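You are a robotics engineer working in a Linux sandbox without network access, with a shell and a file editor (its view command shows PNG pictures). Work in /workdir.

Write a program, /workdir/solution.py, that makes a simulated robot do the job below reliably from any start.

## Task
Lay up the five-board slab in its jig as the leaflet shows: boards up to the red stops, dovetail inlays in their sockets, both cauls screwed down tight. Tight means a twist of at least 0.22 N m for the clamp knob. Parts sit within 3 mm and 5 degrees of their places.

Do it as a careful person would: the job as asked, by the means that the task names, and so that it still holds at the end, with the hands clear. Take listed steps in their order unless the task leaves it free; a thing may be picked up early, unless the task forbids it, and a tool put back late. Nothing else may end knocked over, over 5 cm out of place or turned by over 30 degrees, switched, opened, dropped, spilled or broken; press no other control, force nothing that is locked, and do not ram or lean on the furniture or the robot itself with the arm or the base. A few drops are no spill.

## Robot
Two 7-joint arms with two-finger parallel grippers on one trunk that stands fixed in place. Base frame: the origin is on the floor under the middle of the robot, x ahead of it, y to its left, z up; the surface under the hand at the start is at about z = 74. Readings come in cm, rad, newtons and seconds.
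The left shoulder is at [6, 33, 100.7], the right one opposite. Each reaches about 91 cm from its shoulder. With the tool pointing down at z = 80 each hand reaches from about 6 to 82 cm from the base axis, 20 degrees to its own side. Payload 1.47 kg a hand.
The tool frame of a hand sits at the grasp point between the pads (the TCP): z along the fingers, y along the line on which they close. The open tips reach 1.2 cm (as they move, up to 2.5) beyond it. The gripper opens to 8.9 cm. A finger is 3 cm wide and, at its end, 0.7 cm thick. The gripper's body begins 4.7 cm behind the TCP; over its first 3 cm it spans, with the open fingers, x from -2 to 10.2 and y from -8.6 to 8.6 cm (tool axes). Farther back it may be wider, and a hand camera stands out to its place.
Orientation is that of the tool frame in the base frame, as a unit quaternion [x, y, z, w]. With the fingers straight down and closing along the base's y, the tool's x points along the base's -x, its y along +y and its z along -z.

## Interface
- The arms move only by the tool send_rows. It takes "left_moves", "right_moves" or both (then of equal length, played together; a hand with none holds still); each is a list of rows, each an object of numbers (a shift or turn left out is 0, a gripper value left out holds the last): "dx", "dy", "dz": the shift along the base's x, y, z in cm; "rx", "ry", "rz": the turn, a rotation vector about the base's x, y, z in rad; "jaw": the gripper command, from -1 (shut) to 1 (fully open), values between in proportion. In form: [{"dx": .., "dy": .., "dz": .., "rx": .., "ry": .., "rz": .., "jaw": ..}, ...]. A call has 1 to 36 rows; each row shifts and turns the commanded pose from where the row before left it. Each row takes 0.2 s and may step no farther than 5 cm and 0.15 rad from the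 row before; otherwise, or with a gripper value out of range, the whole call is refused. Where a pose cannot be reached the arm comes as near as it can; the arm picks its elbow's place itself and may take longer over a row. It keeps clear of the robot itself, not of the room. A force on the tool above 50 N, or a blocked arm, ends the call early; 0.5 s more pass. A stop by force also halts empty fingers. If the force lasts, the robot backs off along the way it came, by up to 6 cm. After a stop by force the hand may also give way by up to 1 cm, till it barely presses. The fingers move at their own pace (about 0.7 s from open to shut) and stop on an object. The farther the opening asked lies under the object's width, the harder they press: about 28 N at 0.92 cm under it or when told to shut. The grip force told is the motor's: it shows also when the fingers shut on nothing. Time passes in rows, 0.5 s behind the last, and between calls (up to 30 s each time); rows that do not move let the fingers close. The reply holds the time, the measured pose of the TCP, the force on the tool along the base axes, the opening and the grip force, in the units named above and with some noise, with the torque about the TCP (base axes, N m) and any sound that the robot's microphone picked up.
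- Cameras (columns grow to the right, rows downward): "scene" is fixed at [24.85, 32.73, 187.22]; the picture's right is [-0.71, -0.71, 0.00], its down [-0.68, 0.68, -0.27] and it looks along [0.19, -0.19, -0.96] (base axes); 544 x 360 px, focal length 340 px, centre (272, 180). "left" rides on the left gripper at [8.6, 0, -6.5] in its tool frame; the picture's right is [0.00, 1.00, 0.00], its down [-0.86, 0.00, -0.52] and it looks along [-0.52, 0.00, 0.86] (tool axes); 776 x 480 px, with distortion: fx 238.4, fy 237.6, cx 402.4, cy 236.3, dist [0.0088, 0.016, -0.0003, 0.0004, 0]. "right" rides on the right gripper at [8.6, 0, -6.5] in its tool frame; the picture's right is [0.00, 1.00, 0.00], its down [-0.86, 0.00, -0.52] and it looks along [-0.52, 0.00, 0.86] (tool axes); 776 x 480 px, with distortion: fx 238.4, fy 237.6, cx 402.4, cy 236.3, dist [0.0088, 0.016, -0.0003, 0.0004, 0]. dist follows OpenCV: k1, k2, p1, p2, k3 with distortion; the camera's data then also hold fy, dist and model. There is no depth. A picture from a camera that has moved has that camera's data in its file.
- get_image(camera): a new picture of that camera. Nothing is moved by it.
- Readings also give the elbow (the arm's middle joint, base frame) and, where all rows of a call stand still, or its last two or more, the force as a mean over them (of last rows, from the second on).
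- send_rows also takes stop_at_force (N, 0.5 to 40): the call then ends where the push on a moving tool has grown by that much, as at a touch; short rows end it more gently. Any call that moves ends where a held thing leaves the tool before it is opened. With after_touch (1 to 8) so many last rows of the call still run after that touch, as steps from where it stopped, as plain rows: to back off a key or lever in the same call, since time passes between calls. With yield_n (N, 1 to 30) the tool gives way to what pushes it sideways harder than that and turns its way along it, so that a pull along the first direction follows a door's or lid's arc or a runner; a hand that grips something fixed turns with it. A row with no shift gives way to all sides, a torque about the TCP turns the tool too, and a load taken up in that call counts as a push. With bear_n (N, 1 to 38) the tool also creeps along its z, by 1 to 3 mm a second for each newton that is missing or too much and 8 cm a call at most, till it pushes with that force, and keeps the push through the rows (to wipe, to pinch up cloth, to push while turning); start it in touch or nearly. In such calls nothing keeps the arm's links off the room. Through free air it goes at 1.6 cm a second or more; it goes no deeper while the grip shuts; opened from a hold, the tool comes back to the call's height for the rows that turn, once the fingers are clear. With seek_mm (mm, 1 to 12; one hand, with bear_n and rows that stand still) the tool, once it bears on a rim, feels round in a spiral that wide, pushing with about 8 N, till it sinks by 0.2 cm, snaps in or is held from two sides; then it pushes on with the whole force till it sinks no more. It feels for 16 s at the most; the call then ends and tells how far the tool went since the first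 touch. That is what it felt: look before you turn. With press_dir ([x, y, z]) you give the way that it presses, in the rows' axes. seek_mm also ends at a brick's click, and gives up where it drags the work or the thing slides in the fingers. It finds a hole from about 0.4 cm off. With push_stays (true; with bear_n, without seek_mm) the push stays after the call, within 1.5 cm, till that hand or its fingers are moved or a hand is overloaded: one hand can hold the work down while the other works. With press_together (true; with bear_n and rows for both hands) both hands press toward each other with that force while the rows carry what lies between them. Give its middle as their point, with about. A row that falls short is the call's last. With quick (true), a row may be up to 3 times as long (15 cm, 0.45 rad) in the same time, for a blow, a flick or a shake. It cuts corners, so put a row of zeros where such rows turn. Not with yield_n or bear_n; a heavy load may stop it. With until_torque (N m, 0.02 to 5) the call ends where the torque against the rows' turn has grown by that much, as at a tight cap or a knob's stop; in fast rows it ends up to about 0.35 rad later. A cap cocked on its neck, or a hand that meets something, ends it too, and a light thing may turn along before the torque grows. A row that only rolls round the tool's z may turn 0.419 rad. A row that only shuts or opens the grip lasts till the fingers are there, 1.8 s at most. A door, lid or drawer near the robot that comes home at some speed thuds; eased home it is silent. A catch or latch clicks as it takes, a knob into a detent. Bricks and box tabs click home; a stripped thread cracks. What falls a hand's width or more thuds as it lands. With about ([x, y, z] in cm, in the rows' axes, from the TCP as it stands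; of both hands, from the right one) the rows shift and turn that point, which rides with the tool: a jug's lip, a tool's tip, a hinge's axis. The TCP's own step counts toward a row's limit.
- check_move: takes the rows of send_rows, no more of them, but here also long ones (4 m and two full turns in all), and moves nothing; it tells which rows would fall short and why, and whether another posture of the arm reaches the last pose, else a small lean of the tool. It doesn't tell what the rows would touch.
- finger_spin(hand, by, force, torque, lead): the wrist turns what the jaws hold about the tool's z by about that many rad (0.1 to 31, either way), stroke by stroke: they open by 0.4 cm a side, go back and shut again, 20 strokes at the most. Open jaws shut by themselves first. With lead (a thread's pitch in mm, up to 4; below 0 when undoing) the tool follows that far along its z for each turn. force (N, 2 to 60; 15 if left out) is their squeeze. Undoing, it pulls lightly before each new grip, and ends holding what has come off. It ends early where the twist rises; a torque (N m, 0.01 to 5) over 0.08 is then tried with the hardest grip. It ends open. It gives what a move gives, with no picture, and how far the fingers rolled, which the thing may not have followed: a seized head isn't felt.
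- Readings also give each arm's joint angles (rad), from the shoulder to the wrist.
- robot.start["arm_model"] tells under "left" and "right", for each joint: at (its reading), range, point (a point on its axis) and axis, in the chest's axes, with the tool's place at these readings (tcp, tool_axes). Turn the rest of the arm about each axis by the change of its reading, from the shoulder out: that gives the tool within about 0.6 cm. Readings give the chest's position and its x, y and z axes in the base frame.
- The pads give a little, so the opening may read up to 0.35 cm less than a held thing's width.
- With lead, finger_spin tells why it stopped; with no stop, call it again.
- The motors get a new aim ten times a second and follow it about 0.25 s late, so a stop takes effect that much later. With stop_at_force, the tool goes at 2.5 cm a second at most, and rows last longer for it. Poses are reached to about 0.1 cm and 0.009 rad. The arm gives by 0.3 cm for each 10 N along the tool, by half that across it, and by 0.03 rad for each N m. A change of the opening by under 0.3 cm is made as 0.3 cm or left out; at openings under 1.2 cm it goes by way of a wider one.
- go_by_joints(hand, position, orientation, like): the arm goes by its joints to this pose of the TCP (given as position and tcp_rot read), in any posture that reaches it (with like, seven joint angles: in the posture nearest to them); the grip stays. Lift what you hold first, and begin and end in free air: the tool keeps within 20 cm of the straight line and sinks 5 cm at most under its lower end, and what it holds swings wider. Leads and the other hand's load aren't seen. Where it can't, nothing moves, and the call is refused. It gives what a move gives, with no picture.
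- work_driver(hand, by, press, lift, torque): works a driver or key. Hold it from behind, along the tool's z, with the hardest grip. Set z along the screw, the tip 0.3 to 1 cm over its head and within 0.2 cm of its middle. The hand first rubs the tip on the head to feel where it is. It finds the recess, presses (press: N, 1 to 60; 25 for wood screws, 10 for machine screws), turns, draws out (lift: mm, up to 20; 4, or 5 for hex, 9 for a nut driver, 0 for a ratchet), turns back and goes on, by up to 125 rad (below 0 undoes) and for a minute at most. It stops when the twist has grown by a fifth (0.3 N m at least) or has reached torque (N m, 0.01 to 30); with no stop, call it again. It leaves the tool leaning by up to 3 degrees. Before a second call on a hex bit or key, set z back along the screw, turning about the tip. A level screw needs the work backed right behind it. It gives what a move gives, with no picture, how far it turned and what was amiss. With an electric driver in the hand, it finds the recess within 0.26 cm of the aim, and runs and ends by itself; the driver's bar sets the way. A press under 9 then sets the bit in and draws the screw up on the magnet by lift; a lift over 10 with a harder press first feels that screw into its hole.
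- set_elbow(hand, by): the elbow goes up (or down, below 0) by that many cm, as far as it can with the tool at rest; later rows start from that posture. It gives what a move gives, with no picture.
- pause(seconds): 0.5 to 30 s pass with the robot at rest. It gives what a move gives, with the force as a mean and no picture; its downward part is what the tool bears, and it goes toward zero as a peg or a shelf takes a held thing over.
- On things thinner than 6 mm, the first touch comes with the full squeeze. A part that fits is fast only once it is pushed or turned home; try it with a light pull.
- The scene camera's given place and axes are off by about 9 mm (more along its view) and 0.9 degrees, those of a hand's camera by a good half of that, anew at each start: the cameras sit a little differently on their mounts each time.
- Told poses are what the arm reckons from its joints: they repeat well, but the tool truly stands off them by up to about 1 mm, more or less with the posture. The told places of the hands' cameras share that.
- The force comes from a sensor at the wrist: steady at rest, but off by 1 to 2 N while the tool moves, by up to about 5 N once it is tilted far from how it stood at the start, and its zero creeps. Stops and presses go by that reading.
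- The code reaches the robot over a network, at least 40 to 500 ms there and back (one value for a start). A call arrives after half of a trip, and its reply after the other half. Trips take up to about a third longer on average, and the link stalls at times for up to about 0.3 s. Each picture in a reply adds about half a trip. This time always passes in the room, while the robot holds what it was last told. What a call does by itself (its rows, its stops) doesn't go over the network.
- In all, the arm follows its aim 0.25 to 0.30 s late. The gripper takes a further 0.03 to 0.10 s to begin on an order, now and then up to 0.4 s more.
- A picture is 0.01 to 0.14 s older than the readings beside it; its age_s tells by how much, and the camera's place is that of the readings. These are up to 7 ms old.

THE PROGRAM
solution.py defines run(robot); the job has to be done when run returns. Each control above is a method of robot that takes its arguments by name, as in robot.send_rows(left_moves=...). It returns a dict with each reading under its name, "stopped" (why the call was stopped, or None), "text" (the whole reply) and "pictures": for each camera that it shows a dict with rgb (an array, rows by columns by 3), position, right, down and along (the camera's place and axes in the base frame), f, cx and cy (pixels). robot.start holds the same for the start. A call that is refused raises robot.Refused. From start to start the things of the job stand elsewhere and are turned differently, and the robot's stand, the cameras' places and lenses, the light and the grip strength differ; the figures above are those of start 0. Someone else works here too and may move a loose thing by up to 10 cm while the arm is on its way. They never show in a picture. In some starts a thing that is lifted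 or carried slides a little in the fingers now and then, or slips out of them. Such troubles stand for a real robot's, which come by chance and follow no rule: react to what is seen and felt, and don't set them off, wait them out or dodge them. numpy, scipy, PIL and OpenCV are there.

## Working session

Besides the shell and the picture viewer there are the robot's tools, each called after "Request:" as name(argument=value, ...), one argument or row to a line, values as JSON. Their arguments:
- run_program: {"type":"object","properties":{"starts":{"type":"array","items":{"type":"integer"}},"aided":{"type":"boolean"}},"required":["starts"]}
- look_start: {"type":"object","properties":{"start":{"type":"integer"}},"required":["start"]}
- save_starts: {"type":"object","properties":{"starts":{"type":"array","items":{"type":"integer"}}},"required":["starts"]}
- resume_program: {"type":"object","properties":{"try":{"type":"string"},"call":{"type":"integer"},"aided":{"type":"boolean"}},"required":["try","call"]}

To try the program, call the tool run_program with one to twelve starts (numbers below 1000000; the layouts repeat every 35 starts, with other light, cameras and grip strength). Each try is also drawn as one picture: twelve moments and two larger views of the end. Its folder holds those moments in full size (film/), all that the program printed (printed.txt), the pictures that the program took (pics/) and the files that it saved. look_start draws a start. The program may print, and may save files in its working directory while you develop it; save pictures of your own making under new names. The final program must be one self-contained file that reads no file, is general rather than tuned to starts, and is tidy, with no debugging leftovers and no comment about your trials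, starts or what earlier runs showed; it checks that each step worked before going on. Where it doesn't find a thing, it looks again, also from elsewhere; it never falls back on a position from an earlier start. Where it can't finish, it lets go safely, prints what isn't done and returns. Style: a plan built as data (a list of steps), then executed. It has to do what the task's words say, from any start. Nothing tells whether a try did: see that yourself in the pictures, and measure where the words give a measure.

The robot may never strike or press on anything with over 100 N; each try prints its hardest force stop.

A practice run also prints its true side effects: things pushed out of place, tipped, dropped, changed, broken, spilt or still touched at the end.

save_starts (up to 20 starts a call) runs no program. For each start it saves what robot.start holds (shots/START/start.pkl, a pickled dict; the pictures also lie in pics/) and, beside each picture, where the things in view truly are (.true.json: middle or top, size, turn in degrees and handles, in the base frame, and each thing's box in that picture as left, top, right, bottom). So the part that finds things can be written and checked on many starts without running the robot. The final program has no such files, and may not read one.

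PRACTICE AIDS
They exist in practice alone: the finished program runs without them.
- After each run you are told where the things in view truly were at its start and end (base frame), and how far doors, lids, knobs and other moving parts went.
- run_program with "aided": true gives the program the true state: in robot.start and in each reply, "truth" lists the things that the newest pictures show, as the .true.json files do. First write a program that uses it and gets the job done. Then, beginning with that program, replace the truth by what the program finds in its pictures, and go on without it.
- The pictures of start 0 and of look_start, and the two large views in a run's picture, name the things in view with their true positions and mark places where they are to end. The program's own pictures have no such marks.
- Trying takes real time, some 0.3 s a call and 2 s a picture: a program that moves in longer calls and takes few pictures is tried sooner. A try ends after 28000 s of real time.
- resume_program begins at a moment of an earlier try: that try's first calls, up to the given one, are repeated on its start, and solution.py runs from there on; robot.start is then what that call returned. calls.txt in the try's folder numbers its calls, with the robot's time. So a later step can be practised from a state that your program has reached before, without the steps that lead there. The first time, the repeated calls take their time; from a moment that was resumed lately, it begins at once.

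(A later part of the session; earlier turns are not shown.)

Request:
run_program(
  starts=[103,132,140,141,142,144,145,148,151,160,164,165],
  aided=true,
)

```text
start 103: the program ran to its end; ended at 1887 s after 1050 calls; force stops 0; side effects: none; picture: runs/026_start103/film.png
truly, at the start (base frame, cm): grey slab board middle [55.8, 36.5, 75.0], turned -89.0 degrees; dovetail inlay middle [67.1, -40.6, 75.2], turned 177.0 degrees; dovetail inlay middle [39.0, -22.7, 75.2], turned 113.0 degrees; pink slab board middle [71.3, 36.2, 75.0], turned -96.0 degrees; dovetail inlay middle [38.3, -10.0, 75.2], turned 67.0 degrees; dovetail inlay middle [36.9, -17.0, 75.2], turned -22.0 degrees; cream slab board middle [38.9, 35.7, 75.0], turned -88.0 degrees; dovetail inlay middle [81.2, -34.7, 75.2], turned -66.0 degrees; red slab board middle [62.3, 34.3, 75.0], turned 92.0 degrees; dovetail inlay middle [71.6, -40.2, 75.2], turned 9.0 degrees; dovetail inlay middle [61.0, -41.8, 75.2], turned -46.0 degrees; brown slab board middle [48.2, 35.9, 75.0], turned -91.0 degrees; clamping caul middle [55.5, -14.5, 75.0], turned -90.0 degrees; clamping caul middle [63.0, -23.8, 75.0], turned -91.0 degrees; clamp knob middle [40.6, -49.7, 75.0], turned -90.0 degrees; clamp knob middle [55.8, -35.7, 75.0], turned 101.0 degrees
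truly, at the end (base frame, cm): grey slab board middle [47.8, 5.0, 78.0], turned -90.0 degrees; dovetail inlay middle [58.8, 3.6, 79.2], turned -90.0 degrees; dovetail inlay middle [63.2, 9.4, 79.2], turned 90.0 degrees; pink slab board middle [52.2, 5.0, 78.0], turned -90.0 degrees; dovetail inlay middle [50.0, 11.0, 79.2], turned 90.0 degrees; dovetail inlay middle [54.4, -1.2, 79.2], turned -90.0 degrees; cream slab board middle [56.6, 5.0, 78.0], turned -90.0 degrees; dovetail inlay middle [50.0, 2.0, 79.2], turned -90.0 degrees; red slab board middle [61.0, 5.0, 78.0], turned -90.0 degrees; dovetail inlay middle [63.2, -0.2, 79.2], turned 90.0 degrees; dovetail inlay middle [54.4, 7.0, 79.2], turned 90.0 degrees; brown slab board middle [65.4, 5.0, 78.0], turned -90.0 degrees; clamping caul middle [55.6, -5.4, 80.0], turned -90.0 degrees; clamping caul middle [55.4, 15.5, 80.0], turned 90.0 degrees; clamp knob middle [41.5, -5.5, 82.0], turned -40.0 degrees; clamp knob middle [41.5, 15.5, 82.0], turned 138.0 degrees
move the knobs into the open: no room for the fingers at the knob
The slab is laid up and clamped.

start 132: the program ran to its end; ended at 2038 s after 1083 calls; force stops 0; side effects: none; picture: runs/026_start132/film.png
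truly, at the start (base frame, cm): grey slab board middle [60.7, 45.4, 75.0], turned -85.0 degrees; dovetail inlay middle [49.1, -33.1, 75.2], turned 127.0 degrees; dovetail inlay middle [42.2, 15.5, 75.2], turned -84.0 degrees; pink slab board middle [76.4, 47.9, 75.0], turned -95.0 degrees; dovetail inlay middle [72.5, -19.6, 75.2], turned 37.0 degrees; dovetail inlay middle [89.0, -18.2, 75.2], turned -57.0 degrees; cream slab board middle [44.5, 43.9, 75.0], turned -79.0 degrees; dovetail inlay middle [60.4, -29.3, 75.2], turned 3.0 degrees; red slab board middle [69.0, 44.1, 75.0], turned 91.0 degrees; dovetail inlay middle [80.9, -5.8, 75.2], turned -170.0 degrees; dovetail inlay middle [54.2, -14.3, 75.2], turned 60.0 degrees; brown slab board middle [53.2, 47.3, 75.0], turned -91.0 degrees; clamping caul middle [60.8, -2.5, 75.0], turned -88.0 degrees; clamping caul middle [76.3, -12.0, 75.0], turned -91.0 degrees; clamp knob middle [60.3, -19.0, 75.0], turned -23.0 degrees; clamp knob middle [68.9, -27.5, 75.0], turned -19.0 degrees
truly, at the end (base frame, cm): grey slab board middle [52.8, 15.0, 78.0], turned -90.0 degrees; dovetail inlay middle [55.0, 12.1, 79.2], turned -90.0 degrees; dovetail inlay middle [63.7, 13.6, 79.2], turned -90.0 degrees; pink slab board middle [57.2, 15.0, 78.0], turned -90.0 degrees; dovetail inlay middle [59.4, 17.1, 79.2], turned 90.0 degrees; dovetail inlay middle [54.9, 21.1, 79.2], turned 90.0 degrees; cream slab board middle [61.6, 15.0, 78.0], turned -90.0 degrees; dovetail inlay middle [59.3, 8.9, 79.2], turned 90.0 degrees; red slab board middle [66.0, 15.0, 78.0], turned -90.0 degrees; dovetail inlay middle [68.1, 9.8, 79.2], turned -90.0 degrees; dovetail inlay middle [68.1, 19.5, 79.2], turned 90.0 degrees; brown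 slab board middle [70.4, 15.0, 78.0], turned -90.0 degrees; clamping caul middle [60.5, 4.5, 80.0], turned 90.0 degrees; clamping caul middle [60.4, 25.5, 80.0], turned 90.0 degrees; clamp knob middle [46.5, 25.5, 82.0], turned -1.0 degrees; clamp knob middle [46.5, 4.5, 82.0], turned 0.0 degrees
The slab is laid up and clamped.

start 140: the program ran to its end; ended at 1710 s after 979 calls; force stops 0; side effects: none; picture: runs/026_start140/film.png
truly, at the start (base frame, cm): grey slab board middle [45.8, 38.3, 75.0], turned -95.0 degrees; dovetail inlay middle [36.8, -47.8, 75.2], turned -168.0 degrees; dovetail inlay middle [31.8, -22.6, 75.2], turned -141.0 degrees; pink slab board middle [60.9, 38.3, 75.0], turned -93.0 degrees; dovetail inlay middle [72.0, -15.5, 75.2], turned -31.0 degrees; dovetail inlay middle [65.5, -34.0, 75.2], turned 158.0 degrees; cream slab board middle [30.0, 38.7, 75.0], turned -97.0 degrees; dovetail inlay middle [54.8, -25.0, 75.2], turned 22.0 degrees; red slab board middle [53.2, 41.5, 75.0], turned 91.0 degrees; dovetail inlay middle [57.3, -30.8, 75.2], turned 9.0 degrees; dovetail inlay middle [46.6, -24.0, 75.2], turned 69.0 degrees; brown slab board middle [38.0, 39.3, 75.0], turned -92.0 degrees; clamping caul middle [48.0, -7.8, 75.0], turned -96.0 degrees; clamping caul middle [45.5, -15.7, 75.0], turned -90.0 degrees; clamp knob middle [33.7, -28.9, 75.0], turned -156.0 degrees; clamp knob middle [49.5, -39.3, 75.0], turned 98.0 degrees
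truly, at the end (base frame, cm): grey slab board middle [37.8, 10.0, 78.0], turned -90.0 degrees; dovetail inlay middle [53.2, 14.4, 79.2], turned -90.0 degrees; dovetail inlay middle [48.8, 8.7, 79.2], turned -90.0 degrees; pink slab board middle [42.2, 10.0, 78.0], turned -90.0 degrees; dovetail inlay middle [40.0, 7.0, 79.2], turned 91.0 degrees; dovetail inlay middle [40.0, 16.0, 79.2], turned -89.0 degrees; cream slab board middle [46.6, 10.0, 78.0], turned -90.0 degrees; dovetail inlay middle [44.4, 3.8, 79.2], turned 90.0 degrees; red slab board middle [51.0, 10.0, 78.0], turned -90.0 degrees; dovetail inlay middle [44.4, 12.0, 79.2], turned 90.0 degrees; dovetail inlay middle [53.2, 4.8, 79.2], turned 90.0 degrees; brown slab board middle [55.4, 10.0, 78.0], turned -90.0 degrees; clamping caul middle [45.6, -0.5, 80.0], turned -90.0 degrees; clamping caul middle [45.6, 20.5, 80.0], turned -90.0 degrees; clamp knob middle [59.5, 20.5, 82.0], turned -176.0 degrees; clamp knob middle [59.5, -0.5, 82.0], turned 105.0 degrees
The slab is laid up and clamped.

start 141: the program ran to its end; ended at 1998 s after 1051 calls; force stops 0; side effects: none; picture: runs/026_start141/film.png
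truly, at the start (base frame, cm): grey slab board middle [46.5, 50.1, 75.0], turned 91.0 degrees; dovetail inlay middle [38.9, -39.0, 75.2], turned -19.0 degrees; dovetail inlay middle [36.9, -23.8, 75.2], turned -137.0 degrees; pink slab board middle [76.5, 46.9, 75.0], turned 120.0 degrees; dovetail inlay middle [67.6, -40.5, 75.2], turned -152.0 degrees; dovetail inlay middle [57.4, -36.1, 75.2], turned -172.0 degrees; cream slab board middle [29.1, 38.6, 75.0], turned 91.0 degrees; dovetail inlay middle [72.1, -27.5, 75.2], turned 143.0 degrees; red slab board middle [59.0, 41.8, 75.0], turned 89.0 degrees; dovetail inlay middle [43.2, -28.7, 75.2], turned 116.0 degrees; dovetail inlay middle [62.9, 9.3, 75.2], turned 8.0 degrees; brown slab board middle [37.8, 40.2, 75.0], turned -96.0 degrees; clamping caul middle [47.0, -9.9, 75.0], turned -90.0 degrees; clamping caul middle [45.8, -14.5, 75.0], turned -90.0 degrees; clamp knob middle [29.4, -28.8, 75.0], turned -78.0 degrees; clamp knob middle [45.4, -39.7, 75.0], turned -89.0 degrees
truly, at the end (base frame, cm): grey slab board middle [37.8, 10.0, 78.0], turned -90.0 degrees; dovetail inlay middle [44.4, 12.0, 79.2], turned 90.0 degrees; dovetail inlay middle [53.2, 14.5, 79.2], turned -90.0 degrees; pink slab board middle [42.2, 10.0, 78.0], turned -90.0 degrees; dovetail inlay middle [53.2, 4.8, 79.2], turned -90.0 degrees; dovetail inlay middle [48.7, 8.7, 79.2], turned -90.0 degrees; cream slab board middle [46.6, 10.0, 78.0], turned -90.0 degrees; dovetail inlay middle [40.0, 16.1, 79.2], turned -90.0 degrees; red slab board middle [51.0, 10.0, 78.0], turned -90.0 degrees; dovetail inlay middle [44.4, 3.9, 79.2], turned 90.0 degrees; dovetail inlay middle [40.0, 7.1, 79.2], turned 90.0 degrees; brown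 slab board middle [55.4, 10.0, 78.0], turned -90.0 degrees; clamping caul middle [45.5, 20.4, 80.0], turned -90.0 degrees; clamping caul middle [45.6, -0.6, 80.0], turned -90.0 degrees; clamp knob middle [59.5, 20.5, 82.0], turned -72.0 degrees; clamp knob middle [31.5, 20.5, 82.0], turned -43.0 degrees
lay the brown board: the brown board slipped out of the fingers
lay the red board: the red board slipped out of the fingers
fit the left caul: no room for the fingers at the caul
The slab is laid up and clamped.

start 142: the program ran to its end; ended at 519 s after 220 calls; force stops 0; side effects: none; picture: runs/026_start142/film.png
truly, at the start (base frame, cm): grey slab board middle [60.2, 34.5, 75.0], turned -87.0 degrees; dovetail inlay middle [47.5, -38.5, 75.2], turned 142.0 degrees; dovetail inlay middle [43.5, -31.2, 75.2], turned 91.0 degrees; pink slab board middle [85.2, 41.5, 75.0], turned -70.0 degrees; dovetail inlay middle [65.2, -39.7, 75.2], turned -131.0 degrees; dovetail inlay middle [57.4, -38.2, 75.2], turned 82.0 degrees; cream slab board middle [43.4, 33.6, 75.0], turned -91.0 degrees; dovetail inlay middle [53.2, -31.1, 75.2], turned -82.0 degrees; red slab board middle [69.0, 28.0, 75.0], turned 93.0 degrees; dovetail inlay middle [73.1, -30.5, 75.2], turned 87.0 degrees; dovetail inlay middle [58.7, -31.3, 75.2], turned 167.0 degrees; brown slab board middle [53.1, 33.2, 75.0], turned -88.0 degrees; clamping caul middle [57.1, -19.2, 75.0], turned -83.0 degrees; clamping caul middle [60.5, -25.7, 75.0], turned -90.0 degrees; clamp knob middle [80.8, -51.6, 75.0], turned 73.0 degrees; clamp knob middle [62.1, -55.3, 75.0], turned 81.0 degrees
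truly, at the end (base frame, cm): grey slab board middle [60.2, 34.5, 75.0], turned -87.0 degrees; dovetail inlay middle [47.5, -38.5, 75.2], turned 142.0 degrees; dovetail inlay middle [43.5, -31.2, 75.2], turned 91.0 degrees; pink slab board middle [89.1, 45.3, 75.0], turned -70.0 degrees; dovetail inlay middle [65.2, -39.7, 75.2], turned -131.0 degrees; dovetail inlay middle [57.4, -38.2, 75.2], turned 82.0 degrees; cream slab board middle [61.6, -0.6, 78.0], turned -90.0 degrees; dovetail inlay middle [53.2, -31.1, 75.2], turned -82.0 degrees; red slab board middle [66.0, -0.6, 78.0], turned -90.0 degrees; dovetail inlay middle [73.1, -30.5, 75.2], turned 87.0 degrees; dovetail inlay middle [58.7, -31.3, 75.2], turned 167.0 degrees; brown slab board middle [70.4, -0.6, 78.0], turned -90.0 degrees; clamping caul middle [57.1, -19.2, 75.0], turned -83.0 degrees; clamping caul middle [60.5, -25.7, 75.0], turned -90.0 degrees; clamp knob middle [80.8, -51.6, 75.0], turned 73.0 degrees; clamp knob middle [62.1, -55.3, 75.0], turned 81.0 degrees
lay the pink board: no way to grip the pink board
lay the pink board: no way to grip the pink board
lay the pink board: no way to grip the pink board
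lay the pink board: no way to grip the pink board
lay the pink board: no way to grip the pink board
lay the pink board: no way to grip the pink board
lay the pink board: no way to grip the pink board
lay the pink board: no way to grip the pink board
lay the pink board: no way to grip the pink board
lay the pink board: no way to grip the pink board
Not done: lay the pink board; lay the grey board; push the b

start 144: the program ran to its end; ended at 2944 s after 1322 calls; force stops 0; side effects: none; picture: runs/026_start144/film.png
truly, at the start (base frame, cm): grey slab board middle [40.0, 25.1, 75.0], turned -92.0 degrees; dovetail inlay middle [50.5, -37.3, 75.2], turned -44.0 degrees; dovetail inlay middle [34.7, -37.1, 75.2], turned 165.0 degrees; pink slab board middle [62.9, 32.4, 75.0], turned -132.0 degrees; dovetail inlay middle [57.6, -8.9, 75.2], turned 15.0 degrees; dovetail inlay middle [38.2, -42.5, 75.2], turned -61.0 degrees; cream slab board middle [26.2, 27.8, 75.0], turned 87.0 degrees; dovetail inlay middle [37.4, -50.0, 75.2], turned 177.0 degrees; red slab board middle [47.2, 25.3, 75.0], turned 89.0 degrees; dovetail inlay middle [61.2, -57.4, 75.2], turned 174.0 degrees; dovetail inlay middle [55.8, -44.5, 75.2], turned 101.0 degrees; brown slab board middle [33.4, 26.5, 75.0], turned -91.0 degrees; clamping caul middle [36.9, -22.8, 75.0], turned -89.0 degrees; clamping caul middle [40.1, -29.7, 75.0], turned -93.0 degrees; clamp knob middle [59.3, -38.7, 75.0], turned 15.0 degrees; clamp knob middle [48.8, -50.7, 75.0], turned -59.0 degrees
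truly, at the end (base frame, cm): grey slab board middle [32.8, -5.0, 78.0], turned -90.0 degrees; dovetail inlay middle [39.4, -3.0, 79.2], turned 90.0 degrees; dovetail inlay middle [43.8, -6.4, 79.2], turned -90.0 degrees; pink slab board middle [37.2, -5.0, 78.0], turned -90.0 degrees; dovetail inlay middle [35.0, -8.0, 79.2], turned 90.0 degrees; dovetail inlay middle [39.4, -11.2, 79.2], turned 90.0 degrees; cream slab board middle [41.6, -5.0, 78.0], turned -90.0 degrees; dovetail inlay middle [48.2, -0.6, 79.2], turned -90.0 degrees; red slab board middle [46.0, -5.0, 78.0], turned -90.0 degrees; dovetail inlay middle [35.0, 1.0, 79.2], turned -90.0 degrees; dovetail inlay middle [48.2, -10.2, 79.2], turned 90.0 degrees; brown slab board middle [50.4, -5.0, 78.0], turned -90.0 degrees; clamping caul middle [40.6, -15.5, 80.0], turned -90.0 degrees; clamping caul middle [40.5, 5.5, 80.0], turned -90.0 degrees; clamp knob middle [54.5, -15.5, 82.0], turned -32.0 degrees; clamp knob middle [26.5, -15.5, 82.0], turned -129.0 degrees
set inlay 2 between brown and red: the inlay is no longer where it was
run down the near left knob: the knob slipped out of the fingers
The slab is laid up and clamped.

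start 145: the program ran to its end; ended at 1897 s after 1057 calls; force stops 0; side effects: none; picture: runs/026_start145/film.png
truly, at the start (base frame, cm): grey slab board middle [56.0, 46.6, 75.0], turned -86.0 degrees; dovetail inlay middle [36.9, 14.0, 75.2], turned 29.0 degrees; dovetail inlay middle [37.1, -1.7, 75.2], turned -41.0 degrees; pink slab board middle [73.5, 55.2, 75.0], turned 89.0 degrees; dovetail inlay middle [77.8, -20.0, 75.2], turned -57.0 degrees; dovetail inlay middle [45.1, -31.9, 75.2], turned 11.0 degrees; cream slab board middle [39.0, 55.3, 75.0], turned 100.0 degrees; dovetail inlay middle [62.5, -28.4, 75.2], turned -30.0 degrees; red slab board middle [66.9, 49.7, 75.0], turned 91.0 degrees; dovetail inlay middle [76.4, 4.6, 75.2], turned 176.0 degrees; dovetail inlay middle [74.3, 14.9, 75.2], turned 133.0 degrees; brown slab board middle [48.2, 47.9, 75.0], turned -88.0 degrees; clamping caul middle [57.0, -2.2, 75.0], turned 92.0 degrees; clamping caul middle [52.6, -11.4, 75.0], turned -86.0 degrees; clamp knob middle [46.7, -18.5, 75.0], turned 123.0 degrees; clamp knob middle [69.1, -27.7, 75.0], turned 8.0 degrees
truly, at the end (base frame, cm): grey slab board middle [47.8, 15.0, 78.0], turned -90.0 degrees; dovetail inlay middle [63.1, 19.5, 79.2], turned 90.0 degrees; dovetail inlay middle [54.4, 8.8, 79.2], turned -90.0 degrees; pink slab board middle [52.2, 15.0, 78.0], turned -90.0 degrees; dovetail inlay middle [50.0, 12.0, 79.2], turned -90.0 degrees; dovetail inlay middle [58.7, 13.7, 79.2], turned 90.0 degrees; cream slab board middle [56.6, 15.0, 78.0], turned -90.0 degrees; dovetail inlay middle [54.3, 17.1, 79.2], turned 90.0 degrees; red slab board middle [61.0, 15.0, 78.0], turned -90.0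 degrees; dovetail inlay middle [50.0, 21.0, 79.2], turned -90.0 degrees; dovetail inlay middle [63.2, 9.9, 79.2], turned 90.0 degrees; brown slab board middle [65.3, 15.0, 78.0], turned -90.0 degrees; clamping caul middle [55.5, 4.6, 80.0], turned 90.0 degrees; clamping caul middle [55.6, 25.6, 80.0], turned -90.0 degrees; clamp knob middle [69.5, 25.5, 82.0], turned 121.0 degrees; clamp knob middle [41.5, 25.5, 82.0], turned 45.0 degrees
The slab is laid up and clamped.

start 148: the program ran to its end; ended at 1868 s after 962 calls; force stops 0; side effects: none; picture: runs/026_start148/film.png
truly, at the start (base frame, cm): grey slab board middle [40.9, 49.1, 75.0], turned -86.0 degrees; dovetail inlay middle [43.2, -39.3, 75.2], turned -165.0 degrees; dovetail inlay middle [56.7, -38.0, 75.2], turned -91.0 degrees; pink slab board middle [66.8, 52.5, 75.0], turned -68.0 degrees; dovetail inlay middle [73.0, -13.2, 75.2], turned 24.0 degrees; dovetail inlay middle [21.2, -24.8, 75.2], turned -14.0 degrees; cream slab board middle [24.9, 42.8, 75.0], turned -95.0 degrees; dovetail inlay middle [34.2, -27.1, 75.2], turned -33.0 degrees; red slab board middle [48.7, 46.6, 75.0], turned 93.0 degrees; dovetail inlay middle [55.9, -17.9, 75.2], turned -75.0 degrees; dovetail inlay middle [54.1, -31.5, 75.2], turned 129.0 degrees; brown slab board middle [32.7, 48.3, 75.0], turned -88.0 degrees; clamping caul middle [45.1, -3.3, 75.0], turned 96.0 degrees; clamping caul middle [41.2, -10.9, 75.0], turned -84.0 degrees; clamp knob middle [64.2, -16.3, 75.0], turned -101.0 degrees; clamp knob middle [47.8, -24.8, 75.0], turned -15.0 degrees
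truly, at the end (base frame, cm): grey slab board middle [32.8, 15.0, 78.0], turned -90.0 degrees; dovetail inlay middle [48.1, 19.4, 79.2], turned -90.0 degrees; dovetail inlay middle [43.7, 13.6, 79.2], turned -90.0 degrees; pink slab board middle [37.2, 15.0, 78.0], turned -90.0 degrees; dovetail inlay middle [35.0, 21.0, 79.2], turned 90.0 degrees; dovetail inlay middle [35.0, 12.0, 79.2], turned 90.0 degrees; cream slab board middle [41.6, 15.0, 78.0], turned -90.0 degrees; dovetail inlay middle [39.4, 17.0, 79.2], turned 90.0 degrees; red slab board middle [46.0, 15.0, 78.0], turned -90.0 degrees; dovetail inlay middle [48.2, 9.8, 79.2], turned -90.0 degrees; dovetail inlay middle [39.4, 8.8, 79.2], turned -90.0 degrees; brown slab board middle [50.4, 15.0, 78.0], turned -90.0 degrees; clamping caul middle [40.6, 4.5, 80.0], turned -90.0 degrees; clamping caul middle [40.6, 25.4, 80.0], turned -90.0 degrees; clamp knob middle [54.5, 4.5, 82.0], turned -113.0 degrees; clamp knob middle [54.5, 25.5, 82.0], turned -18.0 degrees
The slab is laid up and clamped.

start 151: the program ran to its end; ended at 1795 s after 1021 calls; force stops 0; side effects: none; picture: runs/026_start151/film.png
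truly, at the start (base frame, cm): grey slab board middle [55.6, 31.3, 75.0], turned -94.0 degrees; dovetail inlay middle [80.0, -38.7, 75.2], turned 1.0 degrees; dovetail inlay middle [64.0, -44.3, 75.2], turned -25.0 degrees; pink slab board middle [76.8, 35.3, 75.0], turned -102.0 degrees; dovetail inlay middle [56.4, -38.2, 75.2], turned -164.0 degrees; dovetail inlay middle [42.2, -37.8, 75.2], turned -149.0 degrees; cream slab board middle [41.4, 28.5, 75.0], turned -90.0 degrees; dovetail inlay middle [74.5, -5.7, 75.2], turned -149.0 degrees; red slab board middle [63.2, 28.0, 75.0], turned 91.0 degrees; dovetail inlay middle [72.3, -52.8, 75.2], turned -97.0 degrees; dovetail inlay middle [61.6, -37.9, 75.2], turned 75.0 degrees; brown slab board middle [48.4, 31.5, 75.0], turned -91.0 degrees; clamping caul middle [53.8, -16.8, 75.0], turned -93.0 degrees; clamping caul middle [53.7, -27.1, 75.0], turned -81.0 degrees; clamp knob middle [50.1, -38.0, 75.0], turned 123.0 degrees; clamp knob middle [55.0, -48.3, 75.0], turned 88.0 degrees
truly, at the end (base frame, cm): grey slab board middle [47.8, 0.0, 78.0], turned -90.0 degrees; dovetail inlay middle [50.0, -2.9, 79.2], turned 91.0 degrees; dovetail inlay middle [54.4, 2.1, 79.2], turned 90.0 degrees; pink slab board middle [52.2, 0.0, 78.0], turned -90.0 degrees; dovetail inlay middle [63.2, -5.1, 79.2], turned -90.0 degrees; dovetail inlay middle [63.2, 4.5, 79.2], turned -90.0 degrees; cream slab board middle [56.6, 0.0, 78.0], turned -90.0 degrees; dovetail inlay middle [50.0, 6.1, 79.2], turned -89.0 degrees; red slab board middle [61.0, 0.0, 78.0], turned -90.0 degrees; dovetail inlay middle [54.4, -6.1, 79.2], turned -90.0 degrees; dovetail inlay middle [58.8, -1.4, 79.2], turned 90.0 degrees; brown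 slab board middle [65.4, 0.0, 78.0], turned -90.0 degrees; clamping caul middle [55.6, -10.5, 80.0], turned -90.0 degrees; clamping caul middle [55.5, 10.6, 80.0], turned 90.0 degrees; clamp knob middle [69.5, -10.5, 82.0], turned 111.0 degrees; clamp knob middle [41.5, 10.5, 82.0], turned 137.0 degrees
lay the brown board: the brown board is no longer where it was
The slab is laid up and clamped.

start 160: the program ran to its end; ended at 2017 s after 1105 calls; force stops 0; side effects: none; picture: runs/026_start160/film.png
truly, at the start (base frame, cm): grey slab board middle [60.8, 46.5, 75.0], turned -89.0 degrees; dovetail inlay middle [53.9, -15.6, 75.2], turned -166.0 degrees; dovetail inlay middle [55.8, -37.9, 75.2], turned 118.0 degrees; pink slab board middle [76.5, 48.6, 75.0], turned -96.0 degrees; dovetail inlay middle [79.0, -19.9, 75.2], turned -80.0 degrees; dovetail inlay middle [45.2, -17.8, 75.2], turned -42.0 degrees; cream slab board middle [45.3, 50.2, 75.0], turned -95.0 degrees; dovetail inlay middle [64.9, -23.7, 75.2], turned -103.0 degrees; red slab board middle [68.7, 56.3, 75.0], turned -89.0 degrees; dovetail inlay middle [87.1, -6.9, 75.2], turned 79.0 degrees; dovetail inlay middle [59.1, -16.5, 75.2], turned -79.0 degrees; brown slab board middle [54.2, 46.5, 75.0], turned -90.0 degrees; clamping caul middle [65.3, -5.7, 75.0], turned -91.0 degrees; clamping caul middle [60.5, -10.7, 75.0], turned -90.0 degrees; clamp knob middle [54.5, -26.0, 75.0], turned -90.0 degrees; clamp knob middle [73.1, -16.3, 75.0], turned 141.0 degrees
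truly, at the end (base frame, cm): grey slab board middle [52.8, 15.0, 78.0], turned -90.0 degrees; dovetail inlay middle [59.4, 17.1, 79.2], turned -90.0 degrees; dovetail inlay middle [55.0, 12.0, 79.2], turned -90.0 degrees; pink slab board middle [57.2, 15.0, 78.0], turned -90.0 degrees; dovetail inlay middle [55.0, 21.0, 79.2], turned -90.0 degrees; dovetail inlay middle [68.1, 19.4, 79.2], turned -90.0 degrees; cream slab board middle [61.6, 15.0, 78.0], turned -90.0 degrees; dovetail inlay middle [59.4, 8.9, 79.2], turned -90.0 degrees; red slab board middle [66.0, 15.0, 78.0], turned -90.0 degrees; dovetail inlay middle [68.1, 9.9, 79.2], turned 90.0 degrees; dovetail inlay middle [63.8, 13.6, 79.2], turned -90.0 degrees; brown slab board middle [70.4, 15.0, 78.0], turned -90.0 degrees; clamping caul middle [60.5, 4.6, 80.0], turned -90.0 degrees; clamping caul middle [60.6, 25.5, 80.0], turned 90.0 degrees; clamp knob middle [74.5, 25.5, 82.0], turned -101.0 degrees; clamp knob middle [74.5, 4.5, 82.0], turned 110.0 degrees
The slab is laid up and clamped.

start 164: the program ran to its end; ended at 1399 s after 546 calls; force stops 0; side effects: none; picture: runs/026_start164/film.png
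truly, at the start (base frame, cm): grey slab board middle [59.9, 25.4, 75.0], turned -88.0 degrees; dovetail inlay middle [86.4, -36.1, 75.2], turned 42.0 degrees; dovetail inlay middle [66.6, -61.1, 75.2], turned 44.0 degrees; pink slab board middle [78.8, 17.9, 75.0], turned 103.0 degrees; dovetail inlay middle [54.1, -44.8, 75.2], turned 142.0 degrees; dovetail inlay middle [46.1, -32.9, 75.2], turned -46.0 degrees; cream slab board middle [44.5, 28.6, 75.0], turned -93.0 degrees; dovetail inlay middle [65.5, -37.4, 75.2], turned -121.0 degrees; red slab board middle [68.2, 26.5, 75.0], turned 91.0 degrees; dovetail inlay middle [79.5, -1.7, 75.2], turned -122.0 degrees; dovetail inlay middle [71.6, -51.0, 75.2], turned -35.0 degrees; brown slab board middle [52.4, 36.0, 75.0], turned -87.0 degrees; clamping caul middle [58.1, -24.1, 75.0], turned -91.0 degrees; clamping caul middle [70.6, -29.9, 75.0], turned -91.0 degrees; clamp knob middle [50.4, -57.4, 75.0], turned -74.0 degrees; clamp knob middle [69.5, -44.4, 75.0], turned 27.0 degrees
truly, at the end (base frame, cm): grey slab board middle [52.7, -5.0, 78.0], turned -90.0 degrees; dovetail inlay middle [86.4, -36.1, 75.2], turned 42.0 degrees; dovetail inlay middle [66.6, -61.1, 75.2], turned 44.0 degrees; pink slab board middle [57.1, -12.0, 77.8], turned 90.0 degrees; dovetail inlay middle [54.1, -44.8, 75.2], turned 142.0 degrees; dovetail inlay middle [46.1, -32.9, 75.2], turned -46.0 degrees; cream slab board middle [61.6, -5.0, 78.0], turned -90.0 degrees; dovetail inlay middle [65.5, -37.4, 75.2], turned -121.0 degrees; red slab board middle [66.0, -5.0, 78.0], turned -90.0 degrees; dovetail inlay middle [79.5, -1.7, 75.2], turned -122.0 degrees; dovetail inlay middle [71.6, -51.0, 75.2], turned -35.0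 degrees; brown slab board middle [70.4, -5.0, 78.0], turned -90.0 degrees; clamping caul middle [58.1, -24.1, 75.0], turned -91.0 degrees; clamping caul middle [70.6, -29.9, 75.0], turned -91.0 degrees; clamp knob middle [50.4, -57.4, 75.0], turned -74.0 degrees; clamp knob middle [69.5, -44.4, 75.0], turned 27.0 degrees
lay the brown board: the brown board is no longer where it was
push the boards up to the stops: the boards are not flush
push the boards up to the stops: the boards are not flush
push the boards up to the stops: the boards are not flush
push the boards up to the stops: the boards are not flush
push the boards up to the stops: the pink board is not seen in its place
push the boards up to the stops: the fingers missed the pink board
push the boards up to the stops: the fingers missed the pink board
push the boards up to the stops: the fingers missed the pink board
push the boards up to the stops: the fingers missed the pink board
push the boards up to the stops: the fingers missed the pink board
Not done: push the boards up to the stops; set inlay 1 betwe

start 165: the program ran to its end; ended at 2050 s after 1120 calls; force stops 0; side effects: none; picture: runs/026_start165/film.png
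truly, at the start (base frame, cm): grey slab board middle [56.4, 28.8, 75.0], turned -90.0 degrees; dovetail inlay middle [74.1, -12.8, 75.2], turned 6.0 degrees; dovetail inlay middle [46.0, -41.4, 75.2], turned -48.0 degrees; pink slab board middle [71.8, 30.4, 75.0], turned -90.0 degrees; dovetail inlay middle [84.1, -26.8, 75.2], turned -5.0 degrees; dovetail inlay middle [67.0, -54.6, 75.2], turned -109.0 degrees; cream slab board middle [41.8, 37.0, 75.0], turned -85.0 degrees; dovetail inlay middle [77.0, -23.9, 75.2], turned 96.0 degrees; red slab board middle [63.5, 32.8, 75.0], turned 91.0 degrees; dovetail inlay middle [61.1, -31.6, 75.2], turned -40.0 degrees; dovetail inlay middle [62.8, -48.3, 75.2], turned 81.0 degrees; brown slab board middle [49.7, 31.8, 75.0], turned -90.0 degrees; clamping caul middle [54.7, -18.8, 75.0], turned -95.0 degrees; clamping caul middle [55.5, -25.7, 75.0], turned -90.0 degrees; clamp knob middle [51.0, -52.8, 75.0], turned -142.0 degrees; clamp knob middle [70.1, -35.9, 75.0], turned -53.0 degrees
truly, at the end (base frame, cm): grey slab board middle [47.8, 0.0, 78.0], turned -90.0 degrees; dovetail inlay middle [54.4, -6.1, 79.2], turned 90.0 degrees; dovetail inlay middle [58.8, -1.3, 79.2], turned 90.0 degrees; pink slab board middle [52.2, 0.0, 78.0], turned -90.0 degrees; dovetail inlay middle [50.0, -2.9, 79.2], turned 90.0 degrees; dovetail inlay middle [63.2, 4.5, 79.2], turned -90.0 degrees; cream slab board middle [56.6, 0.0, 78.0], turned -90.0 degrees; dovetail inlay middle [50.0, 6.0, 79.2], turned 90.0 degrees; red slab board middle [61.0, 0.0, 78.0], turned -90.0 degrees; dovetail inlay middle [54.4, 2.0, 79.2], turned 90.0 degrees; dovetail inlay middle [63.2, -5.2, 79.2], turned 90.0 degrees; brown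 slab board middle [65.4, 0.0, 78.0], turned -90.0 degrees; clamping caul middle [55.5, 10.6, 80.0], turned -90.0 degrees; clamping caul middle [55.6, -10.5, 80.0], turned -90.0 degrees; clamp knob middle [41.5, 10.5, 82.0], turned -90.0 degrees; clamp knob middle [69.5, -10.5, 82.0], turned -64.0 degrees
set inlay 1 between cream and pink: the inlay slipped out of the fingers
The slab is laid up and clamped.
```

```bash
cd /workdir && ls && wc -l dev/src/*.py && ls runs 2>/dev/null | tail -20
```

```text
__pycache__
dev
pics
runs
shots
solution.py
start0
view
   313 dev/src/a_shapes.py
   386 dev/src/b_vision.py
   253 dev/src/c_arm.py
   356 dev/src/d_bench.py
   644 dev/src/e_job.py
   121 dev/src/z_debug.py
  2073 total
025_start117
025_start118
025_start120
025_start122
025_start123
025_start132
025_start134
025_start139
026_start103
026_start132
026_start140
026_start141
026_start142
026_start144
026_start145
026_start148
026_start151
026_start160
026_start164
026_start165
```

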